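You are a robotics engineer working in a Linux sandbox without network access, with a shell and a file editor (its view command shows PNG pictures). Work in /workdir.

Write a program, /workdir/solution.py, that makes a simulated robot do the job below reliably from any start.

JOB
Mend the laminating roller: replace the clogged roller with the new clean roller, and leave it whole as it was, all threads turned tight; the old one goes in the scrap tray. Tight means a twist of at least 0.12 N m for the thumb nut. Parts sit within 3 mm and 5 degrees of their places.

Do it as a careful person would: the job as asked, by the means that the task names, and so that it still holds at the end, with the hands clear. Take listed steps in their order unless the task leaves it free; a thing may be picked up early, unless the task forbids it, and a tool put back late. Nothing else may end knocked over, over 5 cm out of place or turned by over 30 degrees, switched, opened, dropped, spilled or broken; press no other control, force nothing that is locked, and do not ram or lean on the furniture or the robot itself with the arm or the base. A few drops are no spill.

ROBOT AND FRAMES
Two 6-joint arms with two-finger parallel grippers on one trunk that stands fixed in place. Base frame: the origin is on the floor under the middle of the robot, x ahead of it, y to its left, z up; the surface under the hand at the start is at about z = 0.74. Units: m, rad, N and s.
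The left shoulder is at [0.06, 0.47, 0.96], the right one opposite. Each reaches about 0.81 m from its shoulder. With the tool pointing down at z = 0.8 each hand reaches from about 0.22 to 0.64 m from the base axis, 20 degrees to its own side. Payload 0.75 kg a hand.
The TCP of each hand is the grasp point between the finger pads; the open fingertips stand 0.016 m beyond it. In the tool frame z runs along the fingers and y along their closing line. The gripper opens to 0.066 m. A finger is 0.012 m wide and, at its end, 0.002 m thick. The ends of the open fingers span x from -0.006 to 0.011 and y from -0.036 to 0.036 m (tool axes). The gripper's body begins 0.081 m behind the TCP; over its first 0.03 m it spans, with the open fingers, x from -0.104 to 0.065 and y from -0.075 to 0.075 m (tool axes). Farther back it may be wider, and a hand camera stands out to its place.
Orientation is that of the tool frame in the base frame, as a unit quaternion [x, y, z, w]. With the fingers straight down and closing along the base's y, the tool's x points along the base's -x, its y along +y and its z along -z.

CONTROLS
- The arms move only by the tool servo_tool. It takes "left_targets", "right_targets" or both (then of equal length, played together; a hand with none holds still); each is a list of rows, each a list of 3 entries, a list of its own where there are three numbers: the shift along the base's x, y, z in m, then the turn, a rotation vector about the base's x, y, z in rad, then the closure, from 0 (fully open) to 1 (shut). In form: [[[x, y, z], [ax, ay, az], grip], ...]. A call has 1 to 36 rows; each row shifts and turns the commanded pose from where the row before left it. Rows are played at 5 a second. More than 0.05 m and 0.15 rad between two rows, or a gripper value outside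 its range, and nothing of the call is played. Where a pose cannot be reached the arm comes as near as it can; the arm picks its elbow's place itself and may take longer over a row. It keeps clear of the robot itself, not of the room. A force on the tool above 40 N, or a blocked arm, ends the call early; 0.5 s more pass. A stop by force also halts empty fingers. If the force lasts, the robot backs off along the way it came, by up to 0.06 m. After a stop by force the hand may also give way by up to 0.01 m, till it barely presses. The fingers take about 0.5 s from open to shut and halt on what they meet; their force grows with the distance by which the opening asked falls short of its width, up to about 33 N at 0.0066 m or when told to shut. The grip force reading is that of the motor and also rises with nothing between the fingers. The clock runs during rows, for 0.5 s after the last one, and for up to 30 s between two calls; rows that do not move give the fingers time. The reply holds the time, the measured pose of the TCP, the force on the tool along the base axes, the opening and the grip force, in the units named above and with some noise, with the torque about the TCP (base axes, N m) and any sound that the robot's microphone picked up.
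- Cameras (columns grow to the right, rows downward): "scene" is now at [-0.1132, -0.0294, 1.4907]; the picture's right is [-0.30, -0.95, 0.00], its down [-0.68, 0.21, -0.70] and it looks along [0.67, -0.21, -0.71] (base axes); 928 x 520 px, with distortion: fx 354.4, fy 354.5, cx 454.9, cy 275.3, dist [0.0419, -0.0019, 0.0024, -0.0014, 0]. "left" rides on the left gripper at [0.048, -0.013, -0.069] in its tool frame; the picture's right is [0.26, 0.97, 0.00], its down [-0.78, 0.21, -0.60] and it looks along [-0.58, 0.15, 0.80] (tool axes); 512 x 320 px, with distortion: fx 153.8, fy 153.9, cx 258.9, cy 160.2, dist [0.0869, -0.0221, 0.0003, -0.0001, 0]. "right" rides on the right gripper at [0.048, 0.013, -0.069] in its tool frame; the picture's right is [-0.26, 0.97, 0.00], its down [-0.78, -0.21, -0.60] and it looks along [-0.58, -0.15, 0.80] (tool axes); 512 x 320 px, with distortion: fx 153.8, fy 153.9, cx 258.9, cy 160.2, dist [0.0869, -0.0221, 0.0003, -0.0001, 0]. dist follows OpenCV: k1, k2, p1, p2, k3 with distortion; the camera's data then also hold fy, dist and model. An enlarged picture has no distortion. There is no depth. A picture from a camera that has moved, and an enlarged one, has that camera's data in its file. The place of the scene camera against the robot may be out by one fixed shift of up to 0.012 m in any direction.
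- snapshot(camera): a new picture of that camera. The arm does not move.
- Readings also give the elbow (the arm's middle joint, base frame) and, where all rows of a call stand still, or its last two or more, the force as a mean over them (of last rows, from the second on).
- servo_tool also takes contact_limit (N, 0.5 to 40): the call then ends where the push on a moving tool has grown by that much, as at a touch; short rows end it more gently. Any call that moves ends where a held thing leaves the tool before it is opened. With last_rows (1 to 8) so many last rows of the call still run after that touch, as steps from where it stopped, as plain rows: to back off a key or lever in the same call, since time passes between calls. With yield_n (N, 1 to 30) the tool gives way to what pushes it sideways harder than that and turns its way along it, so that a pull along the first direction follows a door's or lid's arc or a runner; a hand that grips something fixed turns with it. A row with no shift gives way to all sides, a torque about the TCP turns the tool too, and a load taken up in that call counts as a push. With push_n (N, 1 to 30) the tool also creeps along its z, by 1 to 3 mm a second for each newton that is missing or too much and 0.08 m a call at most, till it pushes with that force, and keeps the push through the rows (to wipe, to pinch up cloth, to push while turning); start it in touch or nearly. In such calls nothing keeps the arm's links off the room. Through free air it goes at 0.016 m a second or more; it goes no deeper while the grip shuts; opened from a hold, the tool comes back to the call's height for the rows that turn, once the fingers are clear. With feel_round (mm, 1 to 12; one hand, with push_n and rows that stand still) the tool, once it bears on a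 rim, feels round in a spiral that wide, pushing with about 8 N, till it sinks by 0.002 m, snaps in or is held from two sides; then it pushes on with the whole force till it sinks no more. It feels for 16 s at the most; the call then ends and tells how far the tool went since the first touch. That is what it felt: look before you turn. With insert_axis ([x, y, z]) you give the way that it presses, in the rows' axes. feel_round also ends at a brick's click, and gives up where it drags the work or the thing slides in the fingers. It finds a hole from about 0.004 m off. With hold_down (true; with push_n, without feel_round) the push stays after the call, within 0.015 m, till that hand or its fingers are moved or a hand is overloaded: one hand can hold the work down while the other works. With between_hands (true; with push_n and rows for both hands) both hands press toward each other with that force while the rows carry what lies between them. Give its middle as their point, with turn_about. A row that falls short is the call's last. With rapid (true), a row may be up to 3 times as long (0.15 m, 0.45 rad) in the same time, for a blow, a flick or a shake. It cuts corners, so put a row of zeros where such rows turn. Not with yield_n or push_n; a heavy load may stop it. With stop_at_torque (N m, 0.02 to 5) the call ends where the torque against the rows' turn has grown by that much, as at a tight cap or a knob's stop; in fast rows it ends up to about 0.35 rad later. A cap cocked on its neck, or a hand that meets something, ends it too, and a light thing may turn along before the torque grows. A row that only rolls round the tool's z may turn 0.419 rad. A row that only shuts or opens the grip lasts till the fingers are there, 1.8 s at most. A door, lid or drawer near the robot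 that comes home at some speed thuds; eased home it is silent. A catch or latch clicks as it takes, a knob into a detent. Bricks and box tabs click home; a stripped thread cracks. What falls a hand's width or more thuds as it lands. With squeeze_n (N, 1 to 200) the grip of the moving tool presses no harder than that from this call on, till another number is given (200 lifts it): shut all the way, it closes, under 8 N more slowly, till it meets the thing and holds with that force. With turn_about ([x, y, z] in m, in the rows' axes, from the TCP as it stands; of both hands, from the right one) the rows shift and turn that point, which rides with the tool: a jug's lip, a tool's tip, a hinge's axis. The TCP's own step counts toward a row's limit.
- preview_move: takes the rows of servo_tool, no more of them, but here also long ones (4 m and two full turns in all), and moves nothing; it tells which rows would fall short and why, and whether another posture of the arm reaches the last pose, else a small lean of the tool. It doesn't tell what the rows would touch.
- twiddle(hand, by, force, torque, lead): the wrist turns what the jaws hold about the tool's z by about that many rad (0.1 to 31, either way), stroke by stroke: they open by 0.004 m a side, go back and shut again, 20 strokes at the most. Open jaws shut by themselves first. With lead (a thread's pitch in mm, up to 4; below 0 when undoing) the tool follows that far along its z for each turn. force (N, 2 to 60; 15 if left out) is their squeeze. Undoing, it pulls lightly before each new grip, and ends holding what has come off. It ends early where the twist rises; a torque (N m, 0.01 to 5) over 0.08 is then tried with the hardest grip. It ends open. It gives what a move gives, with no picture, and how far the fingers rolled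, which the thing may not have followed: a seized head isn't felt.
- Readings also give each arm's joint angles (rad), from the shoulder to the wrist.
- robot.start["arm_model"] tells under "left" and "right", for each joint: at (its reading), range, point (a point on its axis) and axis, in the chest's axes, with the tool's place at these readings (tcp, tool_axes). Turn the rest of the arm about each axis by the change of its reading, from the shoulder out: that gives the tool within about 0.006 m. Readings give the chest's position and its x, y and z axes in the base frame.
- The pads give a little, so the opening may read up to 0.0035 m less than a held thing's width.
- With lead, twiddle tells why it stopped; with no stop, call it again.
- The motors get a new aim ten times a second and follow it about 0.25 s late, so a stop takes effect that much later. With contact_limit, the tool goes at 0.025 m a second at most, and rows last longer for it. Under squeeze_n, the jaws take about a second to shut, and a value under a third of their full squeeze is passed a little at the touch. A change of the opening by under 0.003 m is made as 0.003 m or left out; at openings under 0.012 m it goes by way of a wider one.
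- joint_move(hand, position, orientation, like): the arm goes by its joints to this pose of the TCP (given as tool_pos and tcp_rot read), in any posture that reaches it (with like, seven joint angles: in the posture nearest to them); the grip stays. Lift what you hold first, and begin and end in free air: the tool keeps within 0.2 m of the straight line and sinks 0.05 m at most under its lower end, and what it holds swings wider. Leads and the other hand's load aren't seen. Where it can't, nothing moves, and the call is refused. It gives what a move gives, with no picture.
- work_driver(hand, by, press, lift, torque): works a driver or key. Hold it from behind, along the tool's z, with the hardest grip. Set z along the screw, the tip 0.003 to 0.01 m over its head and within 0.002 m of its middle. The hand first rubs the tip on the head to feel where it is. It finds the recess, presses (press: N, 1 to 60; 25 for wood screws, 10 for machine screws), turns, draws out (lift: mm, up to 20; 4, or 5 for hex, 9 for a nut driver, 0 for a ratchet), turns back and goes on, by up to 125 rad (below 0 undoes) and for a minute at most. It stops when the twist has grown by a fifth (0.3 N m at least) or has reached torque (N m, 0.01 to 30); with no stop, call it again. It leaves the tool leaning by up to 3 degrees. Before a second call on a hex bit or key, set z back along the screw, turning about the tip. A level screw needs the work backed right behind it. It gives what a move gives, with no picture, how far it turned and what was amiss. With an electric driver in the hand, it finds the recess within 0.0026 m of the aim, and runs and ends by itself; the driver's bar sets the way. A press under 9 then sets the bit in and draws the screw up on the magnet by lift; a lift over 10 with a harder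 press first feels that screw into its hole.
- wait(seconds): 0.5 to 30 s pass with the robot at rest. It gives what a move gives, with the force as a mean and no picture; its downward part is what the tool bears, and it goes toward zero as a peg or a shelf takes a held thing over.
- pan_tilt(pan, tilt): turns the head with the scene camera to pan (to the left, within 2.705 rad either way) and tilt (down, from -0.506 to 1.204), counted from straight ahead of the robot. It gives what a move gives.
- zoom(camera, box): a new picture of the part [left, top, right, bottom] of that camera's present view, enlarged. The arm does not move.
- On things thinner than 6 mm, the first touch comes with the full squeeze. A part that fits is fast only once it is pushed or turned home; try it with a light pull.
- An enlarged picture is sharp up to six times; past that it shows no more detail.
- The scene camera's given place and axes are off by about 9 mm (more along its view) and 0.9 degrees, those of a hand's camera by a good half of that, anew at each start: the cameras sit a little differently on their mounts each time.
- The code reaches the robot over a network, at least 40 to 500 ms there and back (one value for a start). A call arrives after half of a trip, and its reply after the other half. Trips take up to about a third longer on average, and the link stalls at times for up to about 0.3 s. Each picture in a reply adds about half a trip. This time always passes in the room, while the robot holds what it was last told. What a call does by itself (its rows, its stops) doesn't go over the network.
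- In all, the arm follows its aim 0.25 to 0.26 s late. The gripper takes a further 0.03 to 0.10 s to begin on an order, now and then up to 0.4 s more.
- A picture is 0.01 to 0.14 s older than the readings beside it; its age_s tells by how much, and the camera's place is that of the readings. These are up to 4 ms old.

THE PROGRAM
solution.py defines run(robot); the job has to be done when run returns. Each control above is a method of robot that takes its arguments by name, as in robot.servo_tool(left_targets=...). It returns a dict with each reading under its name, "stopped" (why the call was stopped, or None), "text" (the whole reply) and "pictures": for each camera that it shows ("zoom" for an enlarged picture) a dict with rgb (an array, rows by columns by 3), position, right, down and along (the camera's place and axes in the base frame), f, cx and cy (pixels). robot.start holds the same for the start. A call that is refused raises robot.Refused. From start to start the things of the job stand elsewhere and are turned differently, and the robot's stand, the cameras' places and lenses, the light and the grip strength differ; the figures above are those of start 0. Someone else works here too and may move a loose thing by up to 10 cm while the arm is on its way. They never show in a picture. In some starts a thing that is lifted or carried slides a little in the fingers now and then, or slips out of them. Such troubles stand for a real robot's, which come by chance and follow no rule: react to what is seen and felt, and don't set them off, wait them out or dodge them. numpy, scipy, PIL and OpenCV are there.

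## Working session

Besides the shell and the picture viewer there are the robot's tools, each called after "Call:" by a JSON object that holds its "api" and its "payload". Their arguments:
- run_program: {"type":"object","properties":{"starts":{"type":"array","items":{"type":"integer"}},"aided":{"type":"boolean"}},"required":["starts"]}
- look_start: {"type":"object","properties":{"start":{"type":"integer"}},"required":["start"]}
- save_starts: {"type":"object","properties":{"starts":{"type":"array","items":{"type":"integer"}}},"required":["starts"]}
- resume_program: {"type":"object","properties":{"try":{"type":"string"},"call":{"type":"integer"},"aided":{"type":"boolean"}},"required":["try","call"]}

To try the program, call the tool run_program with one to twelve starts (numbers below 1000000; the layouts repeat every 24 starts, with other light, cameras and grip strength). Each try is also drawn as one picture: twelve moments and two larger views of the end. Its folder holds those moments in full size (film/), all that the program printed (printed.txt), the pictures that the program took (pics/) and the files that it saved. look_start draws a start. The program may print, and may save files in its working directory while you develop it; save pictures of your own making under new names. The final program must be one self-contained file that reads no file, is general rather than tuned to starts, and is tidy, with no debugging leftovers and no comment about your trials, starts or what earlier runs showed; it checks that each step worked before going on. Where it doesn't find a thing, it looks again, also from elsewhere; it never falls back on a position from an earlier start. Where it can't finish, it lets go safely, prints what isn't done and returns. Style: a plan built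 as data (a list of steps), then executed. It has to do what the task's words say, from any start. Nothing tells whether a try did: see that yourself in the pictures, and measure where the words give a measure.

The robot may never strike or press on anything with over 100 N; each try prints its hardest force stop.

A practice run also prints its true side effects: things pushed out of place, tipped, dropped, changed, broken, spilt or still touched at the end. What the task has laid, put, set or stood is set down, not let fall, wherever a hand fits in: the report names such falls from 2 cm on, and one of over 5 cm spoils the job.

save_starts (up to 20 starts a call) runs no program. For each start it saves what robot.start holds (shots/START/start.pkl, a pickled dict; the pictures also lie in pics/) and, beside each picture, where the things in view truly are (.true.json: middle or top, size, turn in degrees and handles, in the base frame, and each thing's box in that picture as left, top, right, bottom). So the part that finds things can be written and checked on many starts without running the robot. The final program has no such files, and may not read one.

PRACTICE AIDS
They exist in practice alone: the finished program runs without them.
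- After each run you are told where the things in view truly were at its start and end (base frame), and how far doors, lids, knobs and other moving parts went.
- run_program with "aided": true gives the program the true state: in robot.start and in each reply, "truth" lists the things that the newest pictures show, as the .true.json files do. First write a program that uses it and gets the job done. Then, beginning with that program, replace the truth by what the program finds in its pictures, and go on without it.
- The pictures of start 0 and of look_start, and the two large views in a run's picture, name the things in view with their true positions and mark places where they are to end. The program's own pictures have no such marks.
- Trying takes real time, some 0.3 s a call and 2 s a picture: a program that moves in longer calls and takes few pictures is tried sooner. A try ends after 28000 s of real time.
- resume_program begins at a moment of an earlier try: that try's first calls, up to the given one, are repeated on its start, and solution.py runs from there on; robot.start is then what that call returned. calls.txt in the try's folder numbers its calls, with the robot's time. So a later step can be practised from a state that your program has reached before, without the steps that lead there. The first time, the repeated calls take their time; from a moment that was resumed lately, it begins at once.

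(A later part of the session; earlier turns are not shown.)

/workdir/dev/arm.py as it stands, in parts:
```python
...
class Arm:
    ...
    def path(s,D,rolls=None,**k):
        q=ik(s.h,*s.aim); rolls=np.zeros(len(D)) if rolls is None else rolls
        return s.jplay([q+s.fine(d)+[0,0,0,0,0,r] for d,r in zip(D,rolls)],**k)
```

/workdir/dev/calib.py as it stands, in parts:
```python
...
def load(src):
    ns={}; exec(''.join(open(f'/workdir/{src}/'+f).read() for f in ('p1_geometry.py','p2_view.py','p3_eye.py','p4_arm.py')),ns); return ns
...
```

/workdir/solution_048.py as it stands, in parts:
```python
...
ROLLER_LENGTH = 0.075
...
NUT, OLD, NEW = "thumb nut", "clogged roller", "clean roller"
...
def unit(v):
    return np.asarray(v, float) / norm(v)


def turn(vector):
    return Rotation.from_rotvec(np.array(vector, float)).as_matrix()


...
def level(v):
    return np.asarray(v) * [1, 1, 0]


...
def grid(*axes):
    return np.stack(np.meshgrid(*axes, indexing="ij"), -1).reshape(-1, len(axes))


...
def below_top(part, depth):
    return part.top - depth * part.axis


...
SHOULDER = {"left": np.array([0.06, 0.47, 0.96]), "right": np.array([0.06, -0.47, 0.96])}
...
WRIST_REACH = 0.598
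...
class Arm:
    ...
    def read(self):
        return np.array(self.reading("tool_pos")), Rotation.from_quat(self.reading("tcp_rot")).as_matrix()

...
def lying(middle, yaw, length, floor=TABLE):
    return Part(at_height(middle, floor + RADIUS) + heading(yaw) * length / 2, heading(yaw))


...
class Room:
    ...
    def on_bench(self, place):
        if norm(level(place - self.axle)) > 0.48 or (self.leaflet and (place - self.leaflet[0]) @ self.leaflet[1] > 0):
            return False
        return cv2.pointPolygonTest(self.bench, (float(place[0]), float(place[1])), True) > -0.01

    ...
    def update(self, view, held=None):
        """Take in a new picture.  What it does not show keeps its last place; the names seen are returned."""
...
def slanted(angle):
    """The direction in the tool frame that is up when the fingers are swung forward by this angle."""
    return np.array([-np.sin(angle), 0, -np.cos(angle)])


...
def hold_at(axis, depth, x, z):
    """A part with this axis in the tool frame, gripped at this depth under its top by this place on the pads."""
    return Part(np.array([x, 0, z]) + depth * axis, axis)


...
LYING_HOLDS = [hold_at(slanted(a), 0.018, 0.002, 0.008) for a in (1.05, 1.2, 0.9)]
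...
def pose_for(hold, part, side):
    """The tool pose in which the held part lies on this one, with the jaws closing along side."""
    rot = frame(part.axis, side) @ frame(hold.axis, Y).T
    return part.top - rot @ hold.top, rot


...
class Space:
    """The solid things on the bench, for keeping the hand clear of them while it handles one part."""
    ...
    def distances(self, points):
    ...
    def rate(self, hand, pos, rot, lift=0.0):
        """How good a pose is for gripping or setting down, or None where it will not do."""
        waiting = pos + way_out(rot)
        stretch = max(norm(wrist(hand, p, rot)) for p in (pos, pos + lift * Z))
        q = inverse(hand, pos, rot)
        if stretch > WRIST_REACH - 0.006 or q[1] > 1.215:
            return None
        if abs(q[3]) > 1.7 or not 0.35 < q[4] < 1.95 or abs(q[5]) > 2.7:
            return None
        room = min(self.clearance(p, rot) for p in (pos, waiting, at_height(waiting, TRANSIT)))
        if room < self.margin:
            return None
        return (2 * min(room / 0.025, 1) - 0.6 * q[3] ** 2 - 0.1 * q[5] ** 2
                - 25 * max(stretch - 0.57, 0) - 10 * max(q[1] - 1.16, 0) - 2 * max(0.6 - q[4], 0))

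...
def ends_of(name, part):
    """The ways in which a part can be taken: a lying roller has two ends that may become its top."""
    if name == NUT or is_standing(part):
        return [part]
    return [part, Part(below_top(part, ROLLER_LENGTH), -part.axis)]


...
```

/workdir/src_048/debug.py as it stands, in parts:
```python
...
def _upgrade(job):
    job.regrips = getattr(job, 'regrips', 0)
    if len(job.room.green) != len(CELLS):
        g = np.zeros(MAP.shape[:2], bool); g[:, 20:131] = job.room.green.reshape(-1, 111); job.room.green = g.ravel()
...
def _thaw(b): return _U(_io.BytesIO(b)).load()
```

```bash
cd /workdir && cat src/p4_arm.py && cat src/debug.py
```

```text
# ------------------------------------------------------------------- the arms

PLAY = np.array([0.006, 0.014, 0.003, 0.002, 0.002, 0.004])     # what friction costs each joint, in rad
WRIST_JOINTS = [2, 3, 4, 5]                                     # these have little play
POSE_WEIGHTS = np.r_[[1 / 0.0002] * 3, [1 / 0.01] * 3]
OPEN, AJAR, SHUT = 0.28, 0.45, 1.0
OPENING = {NUT: AJAR, OLD: OPEN, NEW: OPEN, None: OPEN}         # for taking a part and for letting it go


class Link:
    """The robot's controls, with its newest readings."""

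    def __init__(self, robot):
        self.robot, self.state = robot, robot.start

    def __call__(self, control, **arguments):
        try:
            reply = getattr(self.robot, control)(**arguments)
        except self.robot.Refused as refusal:
            raise Trouble(f"{control} was refused: {refusal}") from None
        if "left_tool_pos" in reply:
            self.state = reply
        return reply

    def zoom(self, camera, pixels, size, most):
        """An enlarged picture that takes in these pixels."""
        half = size * np.clip(np.max(np.ptp(pixels, axis=0) / size), 1 / most, 1) / 2
        middle = np.clip((pixels.min(0) + pixels.max(0)) / 2, half, size - half)
        box = np.round(np.r_[middle - half, middle + half]).astype(int).tolist()
        return self("zoom", camera=camera, box=box)["pictures"]["zoom"]


class Arm:
    """One arm.  Its poses are the motors' readings, set upright by the lean that its camera has seen."""

    def __init__(self, link, hand):
        self.link, self.hand, self.eye = link, hand, Eye(link, hand)
        self.rest = SHOULDER[hand] + [0.27, 0, 0.16]
        self.parked = False
        self.aim = self.read()          # the pose last commanded
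        self.closure = 0.0
        self.sag = np.zeros(6)          # the joints' readings less their commands
        self.lean = np.zeros(3)         # from the read to the true tool axes, seen along the arm
        self.offset = np.zeros(3)       # where this hand reads a place, less where the room has it
        self.load = self.hold = None    # the name of what it carries, and how that lies in the tool frame

    def reading(self, name):
        return self.link.state[f"{self.hand}_{name}"]

    def read(self):
        return np.array(self.reading("tool_pos")), Rotation.from_quat(self.reading("tcp_rot")).as_matrix()

    def joints(self):
        return inverse(self.hand, *self.read())

    def bearing(self, pos):
        out = pos - SHOULDER[self.hand]
        return np.arctan2(out[1], out[0])

    def upright(self, pos):
        return turn(turn_z(self.bearing(pos)) @ self.lean)

    def pose(self):
        pos, rot = self.read()
        return pos, self.upright(pos) @ rot

    def as_read(self, pos, rot):
        return pos, within_reach(self.hand, pos, self.upright(pos).T @ rot)

    def plumb(self, axis):
        """Learn the lean from an axis in the tool frame that is truly vertical."""
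        pos, rot = self.read()
        self.lean = turn_z(-self.bearing(pos)) @ turn_vector(turn_between(rot @ axis, Z))

    def park(self):
        """Go to the rest pose by the joints, which also makes the commanded pose known again."""
        pos, rot = self.read()
        rot = tool(0) if rot[2, 2] > -0.9 else rot
        ways = [(self.rest, tool(0))]
        if pos[2] < 1.06 and norm(level(pos - self.rest)) > 0.05:
            ways.insert(0, (at_height(pos, 1.08), within_reach(self.hand, at_height(pos, 1.08), rot)))
        for pos, rot in ways:
            reply = self.link("joint_move", hand=self.hand, position=pos.tolist(),
                              orientation=Rotation.from_matrix(rot).as_quat().tolist())
            if reply["stopped"]:
                self.aim = self.read()
                raise Trouble(reply["stopped"])
            self.aim = pos, rot
        self.learn_sag()
        self.parked = True

    def play(self, poses, **options):
        """Command these poses one after another; False where the arm could not reach one of them."""
        self.parked = False
        for first in range(0, len(poses), 36):
            rows, aim = [], self.aim
            for pos, rot in poses[first:first + 36]:
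                rows.append([(pos - aim[0]).tolist(), turn_vector(rot @ aim[1].T).tolist(), self.closure])
                aim = pos, rot
            reply = self.link("servo_tool", **{self.hand + "_targets": rows}, **options)
            short = "out of reach" in reply["text"]
            self.aim = self.read() if short or reply["stopped"] else aim
            if self.load and self.reading("gripper_width") < 0.012:
                raise Trouble(f"the {self.load} slipped out of the fingers")
            if reply["stopped"]:
                raise Trouble(reply["stopped"])
            if short:
                return False
        return True

    def play_joints(self, path):
        path, poses = np.unwrap([inverse(self.hand, *self.aim), *path], axis=0), []
        for last, q in zip(path, path[1:]):
            (p0, r0), (p1, r1) = forward(self.hand, last), forward(self.hand, q)
            count = int(max(norm(p1 - p0) / 0.04, norm(turn_vector(r1 @ r0.T)) / 0.125)) + 1
            poses += [forward(self.hand, last + (q - last) * (i + 1) / count) for i in range(count)]
        return self.play(poses)

    def follow(self, poses, learn=True):
        """Follow poses given as read, leading each joint by its play, and end with the joints relaxed."""
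        path = np.array([inverse(self.hand, *self.aim)] + [inverse(self.hand, *pose) - self.sag for pose in poses])
        lead = np.clip(np.diff(path, axis=0) / 0.0005, -1, 1) * PLAY
        arrived = self.play_joints([*(path[1:] + lead), path[-1] + lead[-1], path[-1] + lead[-1], path[-1]])
        if learn:
            self.learn_sag()
        return arrived

    def learn_sag(self):
        sag = self.joints() - inverse(self.hand, *self.aim)
        if np.abs(sag).max() < 0.15:
            self.sag = sag

    def line(self, start, end, step=0.02):
        """Poses on the straight line between two poses given as read, eased at both ends."""
        (p0, r0), (p1, r1) = start, end
        q0, q1 = inverse(self.hand, p0, r0), inverse(self.hand, p1, r1)
        swing = turn_vector(r1 @ r0.T)
        by_joints = norm(swing) > 0.3 or abs(q1[5] - q0[5]) > 1.5
        count = int(max(norm(p1 - p0) / step, norm(swing) / 0.085, np.abs(q1 - q0).max() / 0.085)) + 2
        poses = []
        for t in np.arange(1, count + 1) / count:
            t -= 0.4 * np.sin(2 * np.pi * t) / (2 * np.pi)
            pos = p0 + (p1 - p0) * t
            rot = forward(self.hand, q0 + (q1 - q0) * t)[1] if by_joints else turn(swing * t) @ r0
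            poses.append((pos, within_reach(self.hand, pos, rot)))
        return poses

    def expected(self):
        return forward(self.hand, inverse(self.hand, *self.aim) + self.sag)

    def move(self, pos, rot, step=0.02, learn=True):
        """Go straight to a pose, or as near to it as the arm can."""
        for _ in range(3):
            if self.follow(self.line(self.expected(), self.as_read(pos, rot), step), learn):
                return
        if norm(self.read()[0] - pos) > 0.03:
            raise Trouble(f"the {self.hand} arm does not reach that far")

    def joint_step(self, error, joints):
        slope = jacobian(self.hand, self.joints())
        step = np.zeros(6)
        step[joints] = np.linalg.lstsq(slope[:, joints] * POSE_WEIGHTS[:, None], error * POSE_WEIGHTS, rcond=None)[0]
        return step, norm((slope @ step - error)[3:])

    def settle(self, pos, rot, within=0.001):
        """Creep up on a pose, by the elbow and wrist alone where they can do it."""
        pos, rot = self.as_read(pos, rot)
        wiggle = np.r_[0, 0, 0, 0, 0, 0.05]
        for _ in range(12):
            now, axes = self.read()
            if self.reading("ft_force")[2] > 6 or norm(self.expected()[0] - now) > 0.025:   # it has met something
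                pos = at_height(pos, max(pos[2], now[2] + 0.002))
                self.follow(self.line(self.expected(), (pos, rot)), learn=False)
                continue
            error = np.r_[pos - now, turn_vector(rot @ axes.T)]
            if norm(error[:2]) < within and abs(error[2]) < 0.0015 and norm(error[3:]) < 0.02:
                break
            for more in ([], [0], [1], [0, 1]):
                step, slant = self.joint_step(error, more + WRIST_JOINTS)
                if slant < 0.015:
                    break
            q = inverse(self.hand, *self.aim) + step * (0.8 if norm(error[:3]) > 0.003 else 0.55)
            kick = q + 0.75 * np.clip(step / 0.001, -1, 1) * PLAY
            self.play_joints([kick + wiggle, kick - wiggle] + [kick] * bool(more) + [q])
        self.learn_sag()

    def nudge(self, shift):
        """A short shift by the elbow and wrist alone."""
        step = self.joint_step(np.r_[shift, 0, 0, 0], WRIST_JOINTS)[0]
        q = inverse(self.hand, *self.aim)
        self.play_joints([q + step / 2, q + step])

    def push(self, shift):
        """Shift the command, whether or not the hand can follow."""
        pos, rot = self.aim
        self.play([(pos + shift * t, rot) for t in (0.33, 0.66, 1, 1, 1)])

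    def stir(self, radius):
        """Lead the command twice round a level circle, which frees a part that has wedged."""
        pos, rot = self.aim
        self.play([(pos + radius * heading(a), rot) for a in np.arange(16) * np.pi / 4] + [(pos, rot)] * 2)

    def roll(self, angle, advance=0.0):
        """Turn about the tool's z, or about the carried part's axis, going forward by advance."""
        pos, rot = self.aim
        centre = level(self.hold.top) if self.load else np.zeros(3)
        count = int(abs(angle) / 0.4) + 1
        self.play([(pos + rot @ (centre - turn_z(angle * t) @ centre + advance * t * Z), rot @ turn_z(angle * t))
                   for t in np.arange(1, count + 1) / count])

    def jaws(self, closure):
        if closure < SHUT:
            self.load = None
        self.closure = closure
        self.play([self.aim] * 4)

    def gripping(self):
        return self.closure == SHUT and 0.018 < self.reading("gripper_width") < 0.029




# ======================================================================= DEBUG
import pickle as _pk, time as _time, traceback as _tb, sys as _sys
np.set_printoptions(precision=1, suppress=True, linewidth=200)
_S = dict(calls=0, fits=0, log=None, job=None)
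def _log(*a):
    if _S['log'] is None: _S['log'] = open('log.txt', 'w')
    print(*a, file=_S['log'], flush=True)
def _say(*a):
    print(*a); _log('##', *a)
_call = Link.__call__
def _c(self, control, **k):
    r = _call(self, control, **k); _S['calls'] += 1
    h = 'left' if 'left_targets' in k else 'right' if 'right_targets' in k else k.get('hand')
    if h:
        f = [x.name for x in _tb.extract_stack()[:-1] if x.name not in ('play', 'play_joints', 'follow', '_w', '<lambda>')][-2:]
        _log(_S['calls'], '%.0f' % r['clock'], h[0], '/'.join(f), np.array(r[h+'_tool_pos'])*1000, 'F', r[h+'_ft_force'], 'Mz', r[h+'_moment'][2], 'w', r[h+'_gripper_width'], r['stopped'] or '',
             [l for l in r['text'].split('\n') if any(w in l for w in ('sound', 'heard', 'crack', 'thud', 'click', 'out of reach'))] or '')
    return r
Link.__call__ = _c
_meas = Eye.measure; _view = Eye.view; _fit = fit_outline
def _v(self, *a, **k):
    v = _view(self, *a, **k); _S.setdefault('views', []).append(v); return v
Eye.view = _v
def fit_outline(*a):
    r = _fit(*a); _S.setdefault('agree', {})[r[0].top.tobytes()] = r[1]; return r
def _m(self, looks, guess, doubt, **k):
    _S['views'] = []; _S['agree'] = {}; r = _meas(self, looks, guess, doubt, **k); _S['fits'] += 1; n = _S['fits']
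    _pk.dump(dict(pics=[dict(rgb=v.rgb, f=v.f, cx=v.centre[0], cy=v.centre[1]) for v in _S['views']], place=self.place, axes=self.axes, bench=self.bench, hand=self.hand,
                  width=self.width(), colours=looks.colours, whole=looks is WHOLE_NUT, shiny=looks is SHINY_ROLLER, guess=tuple(guess), doubt=doubt, k=k, r=r and tuple(r)), open(f'fit{n:03d}.pkl', 'wb'))
    _log('  fit', n, looks.colours, 'off', r and (r.top-guess.top)*1000, 'top', r and r.top*1000, 'axis', r and r.axis*57.3, 'foot', r and below_top(r, .075 if looks.length > .01 else .014)*1000, 'agree %.2f' % (_S['agree'].get(r.top.tobytes(), 0) if r else 0))
    return r
Eye.measure = _m
_rest = Eye.nut_at_rest; _bf = best_fit
def best_fit(*a):
    r = _bf(*a); _S.setdefault('merits', []).append('%.2f' % r[0]); return r
def _r(self, middle, up, doubt):
    _S['views'] = []; _S['merits'] = []; r = _rest(self, middle, up, doubt); _S['fits'] += 1; n = _S['fits']
    _pk.dump(dict(pics=[dict(rgb=v.rgb, f=v.f, cx=v.centre[0], cy=v.centre[1]) for v in _S['views']], place=self.place, axes=self.axes, bench=self.bench, hand=self.hand,
                  width=self.width(), colours=('brass',), whole=True, middle=middle, up=up, doubt=doubt, r=r and tuple(r)), open(f'fit{n:03d}.pkl', 'wb'))
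    _log('  rest', n, _S['merits'], r and ((below_top(r, .004)-middle)*1000, 'tilt %.0f' % (57.3*np.arccos(np.clip(r.axis@up, -1, 1)))))
    return r
Eye.nut_at_rest = _r
_cal = Eye.calibrate
def _k(self):
    _cal(self); _log('  calib', self.hand, '%.2f' % self.trust, self.place*1000)
Eye.calibrate = _k
_upd = Room.update
def _u(self, view, held=None):
    _S['looks'] = _S.get('looks', 0)+1
    _pk.dump(dict(rgb=view.rgb, f=view.f, cx=view.centre[0], cy=view.centre[1], place=view.place, axes=view.axes, bench=view.bench, hidden=view.hidden.copy()), open(f"look{_S['looks']:02d}.pkl", 'wb'))
    r = _upd(self, view, held)
    _log('  look', _S['looks'], 'axle', self.axle[:2]*1000, 'tray', self.tray and self.tray.middle[:2]*1000, 'stand', self.stand and self.stand.middle[:2]*1000,
         {n[:5]+('' if n in r else '?'): (below_top(p, KINDS[n].length/2)*1000).round().tolist() for n, p in self.parts.items() if n not in self.mounted})
    return r
Room.update = _u
def _wrap(name, show):
    f = getattr(Job, name)
    def _w(self, *a, **k):
        _log('>', name); r = f(self, *a, **k); m = show(self, a, r)
        if m: _log('  <', name, *m)
        return r
    setattr(Job, name, _w)
_wrap('sight', lambda s, a, r: r and (r.top*1000, 'lean', a[0].lean*57.3))
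_wrap('feel_down', lambda s, a, r: ('aim', a[1]*1000, 'touch', None if r is None else (r-a[1])*1000, 'end', (a[0].pose()[0]-a[1])*1000))
_wrap('sight_axle', lambda s, a, r: ('moved', (r-a[1])*1000))
_wrap('slide_roller_down', lambda s, a, r: None)
_wrap('lower', lambda s, a, r: ('above %.1f' % (r*1000),))
_wrap('grip', lambda s, a, r: (a[0].hand, a[1], 'tilt %.2f' % np.arctan2(-a[2].axis[0], -a[2].axis[2]), 'axis', a[3].part.axis*57.3, 'ok' if r else 'REPLAN', 'score %.2f' % a[3].score, 'q', a[0].joints()*57.3, 'offset', a[0].offset*1000))
_fd = Job.feel_down
def _f(self, *a): _S['hops'] = _S.get('hops', 0)+1; return _fd(self, *a)
Job.feel_down = _f
_feed = Job.feed
def _fe(self, arm, tip, *a):
    _S['hops'] = 0; _feed(self, arm, tip, *a)
    _say('  fed', arm.load, 'hops', _S['hops'], 'foot-tip', (below_top(moved(arm.hold, *arm.pose()), KINDS[arm.load].length)-tip)*1000)
Job.feed = _fe
def attempt(action, job):
    try:
        action(job); return True
    except Trouble as t:
        _say('TROUBLE in', action.__name__, 'call', _S['calls'], ':', t); return False
    except Exception:
        _say('EXCEPTION', _tb.format_exc()[-900:]); return False
def run(robot):
    t0 = _time.time(); first = 0
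    if RESUME:
        d = _pk.load(open('/workdir/runs/%s/step%d.pkl' % RESUME[:2], 'rb')); first = RESUME[1]
        job = _thaw(d['job']); job.link.robot = robot; _upgrade(job); _S['calls'] = d['calls']
        if len(RESUME) > 2:
            job.link.state = robot.start
            for a in job.arms: a.load = None; a.closure = OPEN; a.park()
            job.room.forget(RESUME[2])
    else: job = Job(robot)
    for index, (title, action) in list(enumerate(PLAN))[first:]:
        job.link.robot = None; _pk.dump(dict(job=_freeze(job), calls=_S['calls']), open(f'step{index}.pkl', 'wb')); job.link.robot = robot
        _log('#### step', index, title, 'call', _S['calls'])
        if index == STOP: return
        try: ok = carry_out(action, job)
        except Exception: _say(_tb.format_exc()); return
        if not ok:
            carry_out(Job.give_up, job); _say('NOT DONE', title); return
    _say('DONE', 'calls', _S['calls'], 'sim %.0f' % job.link.state['clock'], 'real %.0f' % (_time.time()-t0))
def _upgrade(job):
    job.regrips = getattr(job, 'regrips', 0)
    if len(job.room.green) != len(CELLS):
        g = np.zeros(MAP.shape[:2], bool); g[:, 20:131] = job.room.green.reshape(-1, 111); job.room.green = g.ravel()
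import io as _io
class _P(_pk.Pickler):
    def persistent_id(self, o):
        return o.__name__ if isinstance(o, type) and globals().get(o.__name__) is o and o.__module__ == Job.__module__ else None
class _U(_pk.Unpickler):
    def persistent_load(self, n): return globals()[n]
def _freeze(o):
    b = _io.BytesIO(); _P(b).dump(o); return b.getvalue()
def _thaw(b): return _U(_io.BytesIO(b)).load()
```

```bash
cd /workdir && cat dev/lyingmap.py && cat dev/far.py && cat src/p1_geometry.py
```

```text
import sys,pickle,glob; sys.path.insert(0,'/workdir')
import solution as S
from solution import *
from multiprocessing import Pool
def ok(sp,part,holds,rolls):
    for e in ends_of(NEW,part):
        flat=unit(np.cross(Z,e.axis))
        for hold,r,s in product(holds,rolls,(1,-1)):
            pos,rot=pose_for(hold,e,turn(e.axis*r)@flat*s)
            if rot[2,2]<0 and any(sp.rate(h,pos,rot) is not None for h in SHOULDER): return True
    return False
R0=(0,.15,-.15,.28,-.28)
BASE=[hold_at(slanted(a),.018,.002,.008) for a in (1.05,1.2,.9)]+[hold_at(slanted(a),d,.002,.011) for a,d in grid([1.2,1.4,1.6,1.8],[.015,.037,.06])]
FAM={'lean back':([hold_at(slanted(a),.06,.002,.011) for a in (2.0,2.15,2.3,2.45)],R0),
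     'lean fwd':([hold_at(slanted(a),d,.002,.011) for a,d in grid([1.05,.9,.75],[.015,.06])],R0),
     'roll.4':([hold_at(slanted(a),d,.003,.0135) for a,d in grid([1.4,1.6,1.8],[.015,.037,.06])],(.4,-.4)),
     'back+roll':([hold_at(slanted(a),.06,.002,.0135) for a in (2.0,2.15,2.3)],(.28,-.28,.4,-.4)),
     'skew':([hold_at(turn_z(y)@slanted(a),d,.002,.011) for a,d,y in grid([1.2,1.6,1.9,2.2],[.015,.06],[.3,-.3,.55,-.55])],(0,.28,-.28))}
def job(f):
    job=S._thaw(pickle.load(open(f,'rb'))['job']); S._upgrade(job); room=job.room
    sp=Space(room,NEW,margin=.0001); rng=np.random.default_rng(int(f.split('start')[1].split('/')[0])); out=[]
    start=room.parts[NEW].top if NEW in room.parts else room.axle
    while len(out)<40:
        p=room.axle+level(start-room.axle)*rng.random()+level(rng.normal(0,.06,3)); part=lying(p,rng.random()*np.pi,ROLLER_LENGTH)
        pts=np.array([below_top(part,d) for d in np.linspace(0,.075,7)])
        if sp.distances(pts).min()<.012 or not all(room.on_bench(q) for q in pts): continue
        b=ok(sp,part,BASE,R0); out.append([b]+[b or ok(sp,part,*FAM[k]) for k in FAM])
    return out
if __name__=='__main__':
    fs=sorted(glob.glob('runs/04[12]_*/step5.pkl'))
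    with Pool(2) as p: r=np.array(sum(p.map(job,fs,1),[]))
    print(len(r),'no grip now %.3f'%(1-r[:,0].mean()))
    for i,k in enumerate(FAM,1): print(k,'%.3f'%(1-r[:,i].mean()))
    print('all but skew %.3f'%(1-r[:,:5].any(1).mean()),'back, roll %.3f'%(1-r[:,[1,3]].any(1).mean()),'back, skew %.3f'%(1-r[:,[1,5]].any(1).mean()),'all %.3f'%(1-r.any(1).mean()))
import sys,json,cv2,glob,numpy as np
sys.path.insert(0,'/workdir')
import solution as S
from solution import *
np.set_printoptions(precision=3,suppress=True,linewidth=200)
def room_of(run):
    p=f'runs/{run}/pics/'; bench=bench_colour(cv2.imread(sorted(glob.glob(p+'*_scene.png'))[1])[...,::-1])
    zs=sorted(glob.glob(p+'*_zoom.json')); room=Room()
    for f in (zs[0],zs[-2]):
        j=json.load(open(f)); j['rgb']=cv2.imread(f[:-4]+'png')[...,::-1].copy()
        S._upd(room,View(j,np.array(j['position']),np.array([j['right'],j['down'],j['along']]),bench))
        room.forget(NUT); room.forget(OLD)
    room.parts[NEW]=room.find_part(NEW); return room
def why(sp,hand,pos,rot):
    q=inverse(hand,pos,rot); w=pos+way_out(rot)
    return dict(stretch=norm(wrist(hand,pos,rot)),q1=q[1],q3=q[3],q4=q[4],q5=q[5],room=min(sp.clearance(p,rot) for p in (pos,w,at_height(w,TRANSIT))))
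if __name__=='__main__':
    room=room_of('048_start203'); room.shift(np.array([.425,-.03,0])-room.axle); part=room.parts[NEW]; print(room.axle,part,room.leaflet)
    sp=Space(room,NEW,margin=0.0001)
    for hand in SHOULDER:
        for a,depth in [(1.57,.037),(1.57,.015),(1.2,.018),(0.9,.018),(0.75,.018),(0.6,.018)]:
            hold=hold_at(slanted(a),depth,.002,.008 if a<1.3 else .011); best=[]
            for e in ends_of(NEW,part):
                flat=unit(np.cross(Z,e.axis))
                for r,s in product((0,.15,-.15,.28,-.28),(1,-1)):
                    pos,rot=pose_for(hold,e,turn(e.axis*r)@flat*s)
                    if rot[2,2]<0: best.append((why(sp,hand,pos,rot),r))
            d,r=min(best,key=lambda b:b[0]['stretch']); print(hand,a,depth,r,{k:round(float(v),3) for k,v in d.items()})
"""Replace the clogged roller of a laminating roller that is held in a vice.

The scene camera maps the bench, the hand cameras measure each part before and
after it is gripped, and a small planner picks grips that keep the hand clear
of everything else.  The job itself is the list PLAN at the end of the file.
"""
from collections import namedtuple
from itertools import islice, product

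import cv2
import numpy as np
from numpy.linalg import norm
from scipy.ndimage import map_coordinates
from scipy.spatial.transform import Rotation

# ------------------------------------------------------------------ the parts

TABLE = 0.74            # height of the bench top
RADIUS = 0.0123         # of rollers and nut
ROLLER_LENGTH = 0.075
NUT_HEIGHT = 0.014
NUT_HEAD = 0.008        # the knurled part; a narrower boss is under it
SEAT = 0.770            # height of the washer that a roller rests on
AXLE_TIP = 0.857
NUT_TOP = SEAT + ROLLER_LENGTH + 0.001 + NUT_HEIGHT
TRAY = np.array([0.130, 0.100, 0.032])
TRAY_FLOOR = TABLE + 0.004

X, Y, Z = np.eye(3)
Part = namedtuple("Part", "top axis")   # middle of the upper face, and the way it faces
Kind = namedtuple("Kind", "colour length")
NUT, OLD, NEW = "thumb nut", "clogged roller", "clean roller"
KINDS = {NUT: Kind("brass", NUT_HEIGHT), OLD: Kind("resin", ROLLER_LENGTH), NEW: Kind("steel", ROLLER_LENGTH)}


class Trouble(Exception):
    """A step did not work; it may be tried again."""


# ------------------------------------------------------------------- geometry

def unit(v):
    return np.asarray(v, float) / norm(v)


def turn(vector):
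    return Rotation.from_rotvec(np.array(vector, float)).as_matrix()


def turn_vector(matrix):
    return Rotation.from_matrix(matrix).as_rotvec()


def turn_y(angle):
    c, s = np.cos(angle), np.sin(angle)
    return np.array([[c, 0, s], [0, 1, 0], [-s, 0, c]])


def turn_z(angle):
    c, s = np.cos(angle), np.sin(angle)
    return np.array([[c, -s, 0], [s, c, 0], [0, 0, 1]])


def turn_between(a, b):
    """The smallest rotation that takes direction a to direction b."""
    w = np.cross(a, b)
    return turn(w / max(norm(w), 1e-12) * np.arctan2(norm(w), a @ b))


def across(a):
    """Two unit vectors square to a and to each other."""
    u = unit(np.cross(a, X if abs(a[0]) < 0.8 else Y))
    return u, np.cross(a, u)


def level(v):
    return np.asarray(v) * [1, 1, 0]


def at_height(p, z):
    return np.array([p[0], p[1], z])


def heading(angle):
    return np.array([np.cos(angle), np.sin(angle), 0])


def grid(*axes):
    return np.stack(np.meshgrid(*axes, indexing="ij"), -1).reshape(-1, len(axes))


def span(reach, step):
    return np.arange(-round(reach / step), round(reach / step) + 1) * step


def moved(part, shift, rot=np.eye(3)):
    return Part(shift + rot @ part.top, rot @ part.axis)


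def below_top(part, depth):
    return part.top - depth * part.axis


def tool(yaw, tilt=0.0):
    """Tool axes with the fingers down, swung forward by tilt toward the heading yaw."""
    return turn_z(yaw) @ turn_y(-tilt) @ np.diag([-1.0, 1.0, -1.0])


# ----------------------------------------------------------------- kinematics

SHOULDER = {"left": np.array([0.06, 0.47, 0.96]), "right": np.array([0.06, -0.47, 0.96])}
UPPER_ARM, ARM_BEND, FOREARM, HAND_LENGTH = 0.30594, 0.1974, 0.3, 0.1997
WRIST_REACH = 0.598
JOINT_ENDS = np.array([np.inf, np.inf, np.inf, 2.9, 2.1, 2.95])     # a little short of the true ones


def forward(hand, q):
    upper = turn_z(q[0]) @ turn_y(q[1] + ARM_BEND)
    fore = turn_z(q[0]) @ turn_y(q[1] + q[2])
    rot = fore @ turn_z(q[3]) @ turn_y(q[4]) @ turn_z(q[5])
    return SHOULDER[hand] + UPPER_ARM * upper[:, 2] + FOREARM * fore[:, 2] + HAND_LENGTH * rot[:, 2], rot


def wrist(hand, pos, rot):
    """The wrist's place as seen from the shoulder."""
    return pos - HAND_LENGTH * rot[:, 2] - SHOULDER[hand]


def inverse(hand, pos, rot):
    w = wrist(hand, pos, rot)
    cos = np.clip((w @ w - UPPER_ARM ** 2 - FOREARM ** 2) / (2 * UPPER_ARM * FOREARM), -1, 0.9995)
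    bend = np.arccos(cos)
    waist = np.arctan2(w[1], w[0])
    lift = np.arctan2(norm(w[:2]), w[2]) - np.arctan2(FOREARM * np.sin(bend), UPPER_ARM + FOREARM * cos)
    m = (turn_z(waist) @ turn_y(lift + bend)).T @ rot
    return np.array([waist, lift - ARM_BEND, bend + ARM_BEND, np.arctan2(m[1, 2], m[0, 2]),
                     np.arccos(np.clip(m[2, 2], -1, 1)), np.arctan2(m[2, 1], -m[2, 0])])


def jacobian(hand, q):
    pos, rot = forward(hand, q)
    moved = [forward(hand, q + step) for step in 1e-6 * np.eye(6)]
    return np.array([np.r_[p - pos, turn_vector(r @ rot.T)] for p, r in moved]).T / 1e-6


def within_reach(hand, pos, rot):
    """The same tool axes, turned as far as the arm's length and the wrist's range demand."""
    out = pos - SHOULDER[hand]
    cos = (out @ out + HAND_LENGTH ** 2 - WRIST_REACH ** 2) / (2 * norm(out) * HAND_LENGTH)
    excess = np.arccos(rot[:, 2] @ unit(out)) - np.arccos(np.clip(cos, -1, 1))
    if excess > 0:
        rot = turn(unit(np.cross(rot[:, 2], out)) * excess) @ rot
    return forward(hand, np.clip(inverse(hand, pos, rot), -JOINT_ENDS, JOINT_ENDS))[1]
```

```bash
cd /workdir
mkdir -p scratch && cat > dev/lyingmap2.py <<'EOF'
import sys,pickle,glob,types; sys.path.insert(0,'/workdir')
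src=''.join(open(f).read() for f in sorted(glob.glob('/workdir/src_048/p[1-7]_*.py')))+open('/workdir/src/debug.py').read()
src=src.replace("stretch > WRIST_REACH - 0.006 or q[1] > 1.215","stretch > WRIST_REACH - LIM[0] or q[1] > LIM[1]")+"\nLIM=[0.006,1.215]\n"
S=types.ModuleType('solution'); sys.modules['solution']=S; exec(compile(src,'solution','exec'),S.__dict__)
globals().update({k:v for k,v in S.__dict__.items() if not k.startswith('_')})
from multiprocessing import Pool
def ok(sp,part,holds,rolls,lim):
    S.LIM[:]=lim
    for e in ends_of(NEW,part):
        flat=unit(np.cross(Z,e.axis))
        for hold,r,s in product(holds,rolls,(1,-1)):
            pos,rot=pose_for(hold,e,turn(e.axis*r)@flat*s)
            if rot[2,2]<0 and any(sp.rate(h,pos,rot) is not None for h in SHOULDER): return True
    return False
R0=(0,.15,-.15,.28,-.28); BASE=list(LYING_HOLDS); L0=[.006,1.215]
BACK=[hold_at(slanted(a),.06,.002,.011) for a in (2.0,2.2)]
ROLL=[hold_at(slanted(a),d,.003,.0135) for a,d in grid([1.4,1.6,1.8],[.015,.037,.06])]
FAM={'reach':(BASE,R0,[0,1.215]),'reach+q1':(BASE,R0,[0,1.3]),'reach+6+q1':(BASE,R0,[-.006,1.3]),'back':(BACK,R0,L0),'back+reach+q1':(BASE+BACK,R0,[0,1.3]),'roll':(ROLL,(.4,-.4),L0)}
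def job(f):
    job=S._thaw(pickle.load(open(f,'rb'))['job']); S._upgrade(job); room=job.room
    sp=Space(room,NEW,margin=.0001); rng=np.random.default_rng(int(f.split('start')[1].split('/')[0])); out=[]
    start=room.parts[NEW].top if NEW in room.parts else room.axle
    while len(out)<40:
        p=room.axle+level(start-room.axle)*rng.random()+level(rng.normal(0,.06,3)); part=lying(p,rng.random()*np.pi,ROLLER_LENGTH)
        pts=np.array([below_top(part,d) for d in np.linspace(0,.075,7)])
        if sp.distances(pts).min()<.012 or not all(room.on_bench(q) for q in pts): continue
        b=ok(sp,part,BASE,R0,L0); out.append([b]+[b or ok(sp,part,*FAM[k]) for k in FAM])
    return out
if __name__=='__main__':
    fs=sorted(glob.glob('runs/04[12]_*/step5.pkl'))
    with Pool(2) as p: r=np.array(sum(p.map(job,fs,1),[]))
    print(len(r),'no grip now %.3f'%(1-r[:,0].mean()))
    for i,k in enumerate(FAM,1): print(k,'%.3f'%(1-r[:,i].mean()))
    print('all %.3f'%(1-r.any(1).mean()))
EOF
time python dev/lyingmap2.py
python - <<'EOF'
import pickle,glob,json
d=pickle.load(open(sorted(glob.glob('/workdir/shots/*/start.pkl'))[0],'rb'))
m=d['arm_model']['right']
print({k:(v if k!='joints' else None) for k,v in m.items()} if isinstance(m,dict) else m)
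for j in (m['joints'] if isinstance(m,dict) and 'joints' in m else []): print(j)
EOF
ls runs/048_start203; tail -5 runs/048_start203/calls.txt; cat runs/048_start203/printed.txt | head -30
```

```text
960 no grip now 0.150
reach 0.126
reach+q1 0.122
reach+6+q1 0.097
back 0.129
back+reach+q1 0.105
roll 0.107
all 0.070
{'at': [0.51592, 0.13265, 0.0, 1.47306, -0.00105, 1.55753, 0.51156], 'range': [[-3.05433, 3.05433], [-1.81514, 1.22173], [0.0, 0.0], [0.03491, 3.10669], [-3.05433, 3.05433], [-1.8326, 2.19911], [-3.05433, 3.05433]], 'point': [[0.06, -0.47, -0.048], [0.06, -0.47, 0.0], [0.06, -0.47, 0.0], [0.1459, -0.4213, 0.2895], [0.3197, -0.3227, 0.2825], [0.4067, -0.2734, 0.279], [0.4047, -0.2746, 0.1743]], 'axis': [[0.0, 0.0, 1.0], [-0.4933, 0.8699, 0.0], [0.0, 0.0, 0.0], [-0.4933, 0.8699, 0.0], [0.8693, 0.493, -0.0348], [-0.4933, 0.8698, -0.001], [-0.0184, -0.0115, -0.9998]], 'slides': [False, False, False, False, False, False, False], 'tcp': [0.4031, -0.2757, 0.0793], 'tool_axes': [[-0.9998, -0.0035, 0.0176], [-0.0037, 0.9999, -0.0115], [-0.0176, -0.0115, -0.9998]]}
calls.txt
film
film.png
pics
printed.txt
solution.py
210 349.8 s zoom
211 350.9 s zoom
212 351.3 s zoom
213 352.4 s zoom
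214 352.8 s zoom
Trouble: the clean roller slipped out of the fingers.
Trouble: no hand can get at the clean roller.
Trouble: no hand can get at the clean roller.
Trouble: no hand can get at the clean roller.
Trouble: no hand can get at the clean roller.
Trouble: no hand can get at the clean roller.
Trouble: no hand can get at the clean roller.
Trouble: no hand can get at the clean roller.
Trouble: no hand can get at the clean roller.
Trouble: no hand can get at the clean roller.
Trouble: no hand can get at the clean roller.
Trouble: no hand can get at the clean roller.
Trouble: no hand can get at the clean roller.
Trouble: no hand can get at the clean roller.
Trouble: no hand can get at the clean roller.
Not done: slide the clean roller on the axle; screw the thumb nut on and tighten it; clear the hands and check the work.
real	0m47.108s
user	1m28.869s
sys	0m0.726s
```

```bash
cd /workdir && cat src/p5_room.py
```

```text
# ------------------------------------------------------------------ the bench

Box = namedtuple("Box", "middle yaw size")      # stands on the bench; size is length, width, height
STAND = np.array([0.070, 0.060, 0.012])
LEAFLET_LEAN = 0.36                             # how far the leaflet recedes for each metre of height
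LEAFLET_TOP = 1.01
CELL = 0.01
MAP = grid(np.arange(0.15, 0.8, CELL), span(0.75, CELL), [TABLE]).reshape(-1, 151, 3)
CELLS = MAP.reshape(-1, 3)


def standing(place, length, floor=TABLE):
    return Part(at_height(place, floor + length), Z)


def lying(middle, yaw, length, floor=TABLE):
    return Part(at_height(middle, floor + RADIUS) + heading(yaw) * length / 2, heading(yaw))


def resting_nut(place, axis):
    sin, cos = norm(axis[:2]), axis[2]
    height = max(radius * sin + depth * cos for radius, depth in ((RADIUS, 0), (RADIUS, NUT_HEAD), (0.006, NUT_HEIGHT)))
    return Part(at_height(place + axis * NUT_HEIGHT / 2, TABLE + height), axis)


def settled(nut):
    """The rest that the nut sinks into when it is let go on the bench."""
    tilt = min(NUT_RESTS, key=lambda rest: abs(rest - np.arccos(nut.axis[2])))
    axis = np.cos(tilt) * Z + np.sin(tilt) * heading(np.arctan2(nut.axis[1], nut.axis[0]))
    return resting_nut(below_top(nut, NUT_HEIGHT / 2), axis)


class Room:
    """Where things are on the bench, as the scene camera shows them."""

    def __init__(self):
        self.axle = self.handle = self.leaflet = self.tray = self.stand = None
        self.parts = {}                                 # name -> Part, for those not in a hand
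        self.mounted = set()                            # those that are on the axle
        self.green = np.zeros(len(CELLS), bool)         # cells last seen as bare bench
        self.bench = np.empty((0, 1, 2), np.float32)    # the bench's outline
        self.shunned = []                               # places where setting down has failed
        self.view = None

    def search(self, evidence, shape, width, yaws=(0,), allowed=lambda place: True):
        """The best score, place and yaw of the solid shape(place, yaw) in the evidence."""
        view = self.view
        level_z = shape(np.zeros(3), 0).mean(0)[2]
        pixels = int(width * view.scale(view.on_level(np.array(view.hidden.shape[::-1]) / 2, level_z)))
        blobs = cv2.blur(evidence, (pixels, pixels)) - 0.5 * cv2.blur(evidence, (3 * pixels, 3 * pixels))
        best, tried = (-1.0, None, 0.0), 0
        for _ in range(40):
            _, peak, _, seed = cv2.minMaxLoc(blobs)
            if peak < 0 or tried == 6:
                break
            cv2.circle(blobs, seed, pixels, -2, -1)
            place = view.on_level(np.array(seed), level_z)
            if not allowed(place):
                continue
            tried += 1
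            step = np.pi / len(yaws)
            options = yaws
            for reach in (int(0.04 * view.scale(place)), 8, 4):
                (score, shift), yaw = max(((view.match(evidence, shape(place, a), reach), a) for a in options),
                                          key=lambda found: found[0][0])
                place = view.on_level(view.project(place) + shift, level_z)
                step /= 3
                options = yaw + span(2 * step, step) if len(yaws) > 1 else yaws
            if score > best[0] and allowed(place):
                best = (score, place, yaw)
        return best

    def find_frame(self):
        """Find the axle by the clogged roller and its nut, and the way the handle runs from it."""
        view = self.view
        brass = view.evidence("brass")

        def has_nut(place):
            return view.match(brass, cylinder(standing(place, NUT_TOP - TABLE), 0.01), 25)[0] > 0.4

        score, place, _ = self.search(view.evidence("resin", "brass"),
                                      lambda p, _: cylinder(standing(p, NUT_TOP - TABLE), NUT_TOP - SEAT), 0.024)
        if score < 0.5 or not has_nut(place):
            raise Trouble("the laminating roller is not in view")
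        self.axle = at_height(place, 0)
        red = view.evidence("red")
        self.handle = max(span(np.pi, 0.03), key=lambda a: view.match(
            red, cylinder(Part(self.axle + 0.19 * heading(a) + 0.802 * Z, heading(a)), 0.115), 2)[0])
        self.mount(NUT)
        self.mount(OLD)

    def find_leaflet(self):
        """Find the foot line of the leaflet, which stands behind the work."""
        view = self.view
        paper = view.evidence("paper")
        lines = grid(self.axle[0] + np.arange(0.06, 0.35, 0.003), span(0.4, 0.02))
        normals = np.array([heading(a) for a in lines[:, 1]])
        feet = np.c_[lines[:, 0], np.full(len(lines), self.axle[1]), np.full(len(lines), TABLE)]
        points = feet[:, None] + span(0.15, 0.005)[None, :, None] * np.cross(Z, normals)[:, None]
        scores = sum(view.sample(paper, view.project(points + d * normals[:, None])).mean(1) * np.sign(d)
                     for d in (-0.03, -0.015, -0.004, 0.004, 0.015, 0.03)) / 6
        best = np.argmax(scores)
        if scores[best] > 0.35:
            self.leaflet = (feet[best], normals[best])

    def find_bench(self):
        view = self.view
        pixels = view.project(CELLS)
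        bare = view.sample(cv2.erode(view.evidence("bench"), np.ones((5, 5))), pixels) > 0
        self.green = np.where(view.shows(pixels), bare, self.green)
        corners = CELLS[self.green][:, None, :2].astype(np.float32)
        self.bench = cv2.convexHull(np.vstack([self.bench, corners]))

    def gaps(self, also_free=False):
        """A map of how far it is from each cell to the nearest one that is not bare bench."""
        free = self.green | also_free
        for name in set(self.parts) - self.mounted:
            free |= norm(level(CELLS - self.parts[name].top), axis=1) < 0.04
        free = cv2.morphologyEx(free.reshape(MAP.shape[:2]).astype(np.uint8), cv2.MORPH_CLOSE, np.ones((3, 3)))
        return cv2.distanceTransform(free, cv2.DIST_L2, 5) * CELL

    def clutter(self):
        """A map of how far it is to the things that stand past the vice and are no part of the job."""
        return self.gaps((CELLS[:, 1] > self.axle[1] - 0.26) | (CELLS[:, 0] < self.bench[..., 0].min() + 0.04))

    def left_edge(self):
        return self.bench[..., 1].max()

    def on_bench(self, place):
        if norm(level(place - self.axle)) > 0.48 or (self.leaflet and (place - self.leaflet[0]) @ self.leaflet[1] > 0):
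            return False
        return cv2.pointPolygonTest(self.bench, (float(place[0]), float(place[1])), True) > -0.01

    def in_tray(self, place):
        return self.tray is not None and all(
            np.abs(turn_z(-self.tray.yaw) @ (place - self.tray.middle))[:2] < TRAY[:2] / 2 - 0.005)

    def find_box(self, colour, size, width):
        score, place, yaw = self.search(self.view.evidence(colour), lambda p, a: block(p, a, size), width,
                                        np.arange(12) * np.pi / 12, self.on_bench)
        return Box(at_height(place, TABLE), yaw, size) if score > 0.4 else None

    def shows_bore(self, part):
        """How plainly a dark hole shows in the middle of the part's top, from 0 to 1."""
        centres = part.top + grid(span(0.004, 0.001), span(0.003, 0.001), [0])
        ring = np.array([np.zeros(3)] + [0.007 * heading(a) for a in np.arange(8) * np.pi / 4])
        shades = self.view.sample(self.view.image, self.view.project(centres[:, None] + ring)).mean(2)
        return np.clip((np.percentile(shades[:, 1:], 25, axis=1) - shades[:, 0]).max() / 0.1, 0, 1)

    def find_part(self, name):
        """A loose part, standing or lying, or None."""
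        colour, length = KINDS[name]
        evidence = self.view.evidence(colour)
        score, place, _ = self.search(evidence, lambda p, _: cylinder(standing(p, length), length), 0.02,
                                      allowed=self.on_bench)
        up = standing(place, length) if score > 0.4 else None
        if name == NUT:
            return up and resting_nut(place, self.parts[NUT].axis if NUT in self.parts else Z)
        flat, middle, yaw = self.search(evidence, lambda p, a: cylinder(lying(p, a, length), length), 0.02,
                                        np.arange(12) * np.pi / 12, self.on_bench)
        if up and score + 0.2 * self.shows_bore(up) > flat + 0.1:
            return up
        return lying(middle, yaw, length) if flat > 0.4 else up

    def on_axle(self, name):
        """Whether the picture shows this part on the axle."""
        colour, length = KINDS[name]
        seat = self.seat(name)
        return self.view.match(self.view.evidence(colour), cylinder(seat, length),
                               int(0.008 * self.view.scale(seat.top)))[0] > 0.5

    def seat(self, name):
        return Part(self.axle + NUT_TOP * Z, Z) if name == NUT else standing(self.axle, ROLLER_LENGTH, SEAT)

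    def mount(self, name):
        self.mounted.add(name)
        self.parts[name] = self.seat(name)

    def forget(self, name):
        self.mounted.discard(name)
        self.parts.pop(name, None)

    def shift(self, by):
        self.axle = self.axle + by
        self.bench = self.bench + by[:2].astype(np.float32)
        self.parts = {name: moved(part, by) for name, part in self.parts.items()}
        self.leaflet = self.leaflet and (self.leaflet[0] + by, self.leaflet[1])
        self.tray, self.stand = (box and box._replace(middle=box.middle + by) for box in (self.tray, self.stand))

    def update(self, view, held=None):
        """Take in a new picture.  What it does not show keeps its last place; the names seen are returned."""
        self.view = view
        if self.axle is None:
            self.find_frame()
        self.find_bench()
        self.find_leaflet()
        for name in self.mounted:
            view.hide(cylinder(self.parts[name], KINDS[name].length), 2)
        self.tray = self.find_box("tray", TRAY, 0.09) or self.tray
        self.stand = self.find_box("resin", STAND, 0.05) or self.stand
        if self.stand:
            view.hide(block(*self.stand), 2)
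        seen = set(self.mounted)
        for name in set(KINDS) - self.mounted - {held}:
            part = self.find_part(name)
            if part:
                self.parts[name] = part
                seen.add(name)
        return seen
```

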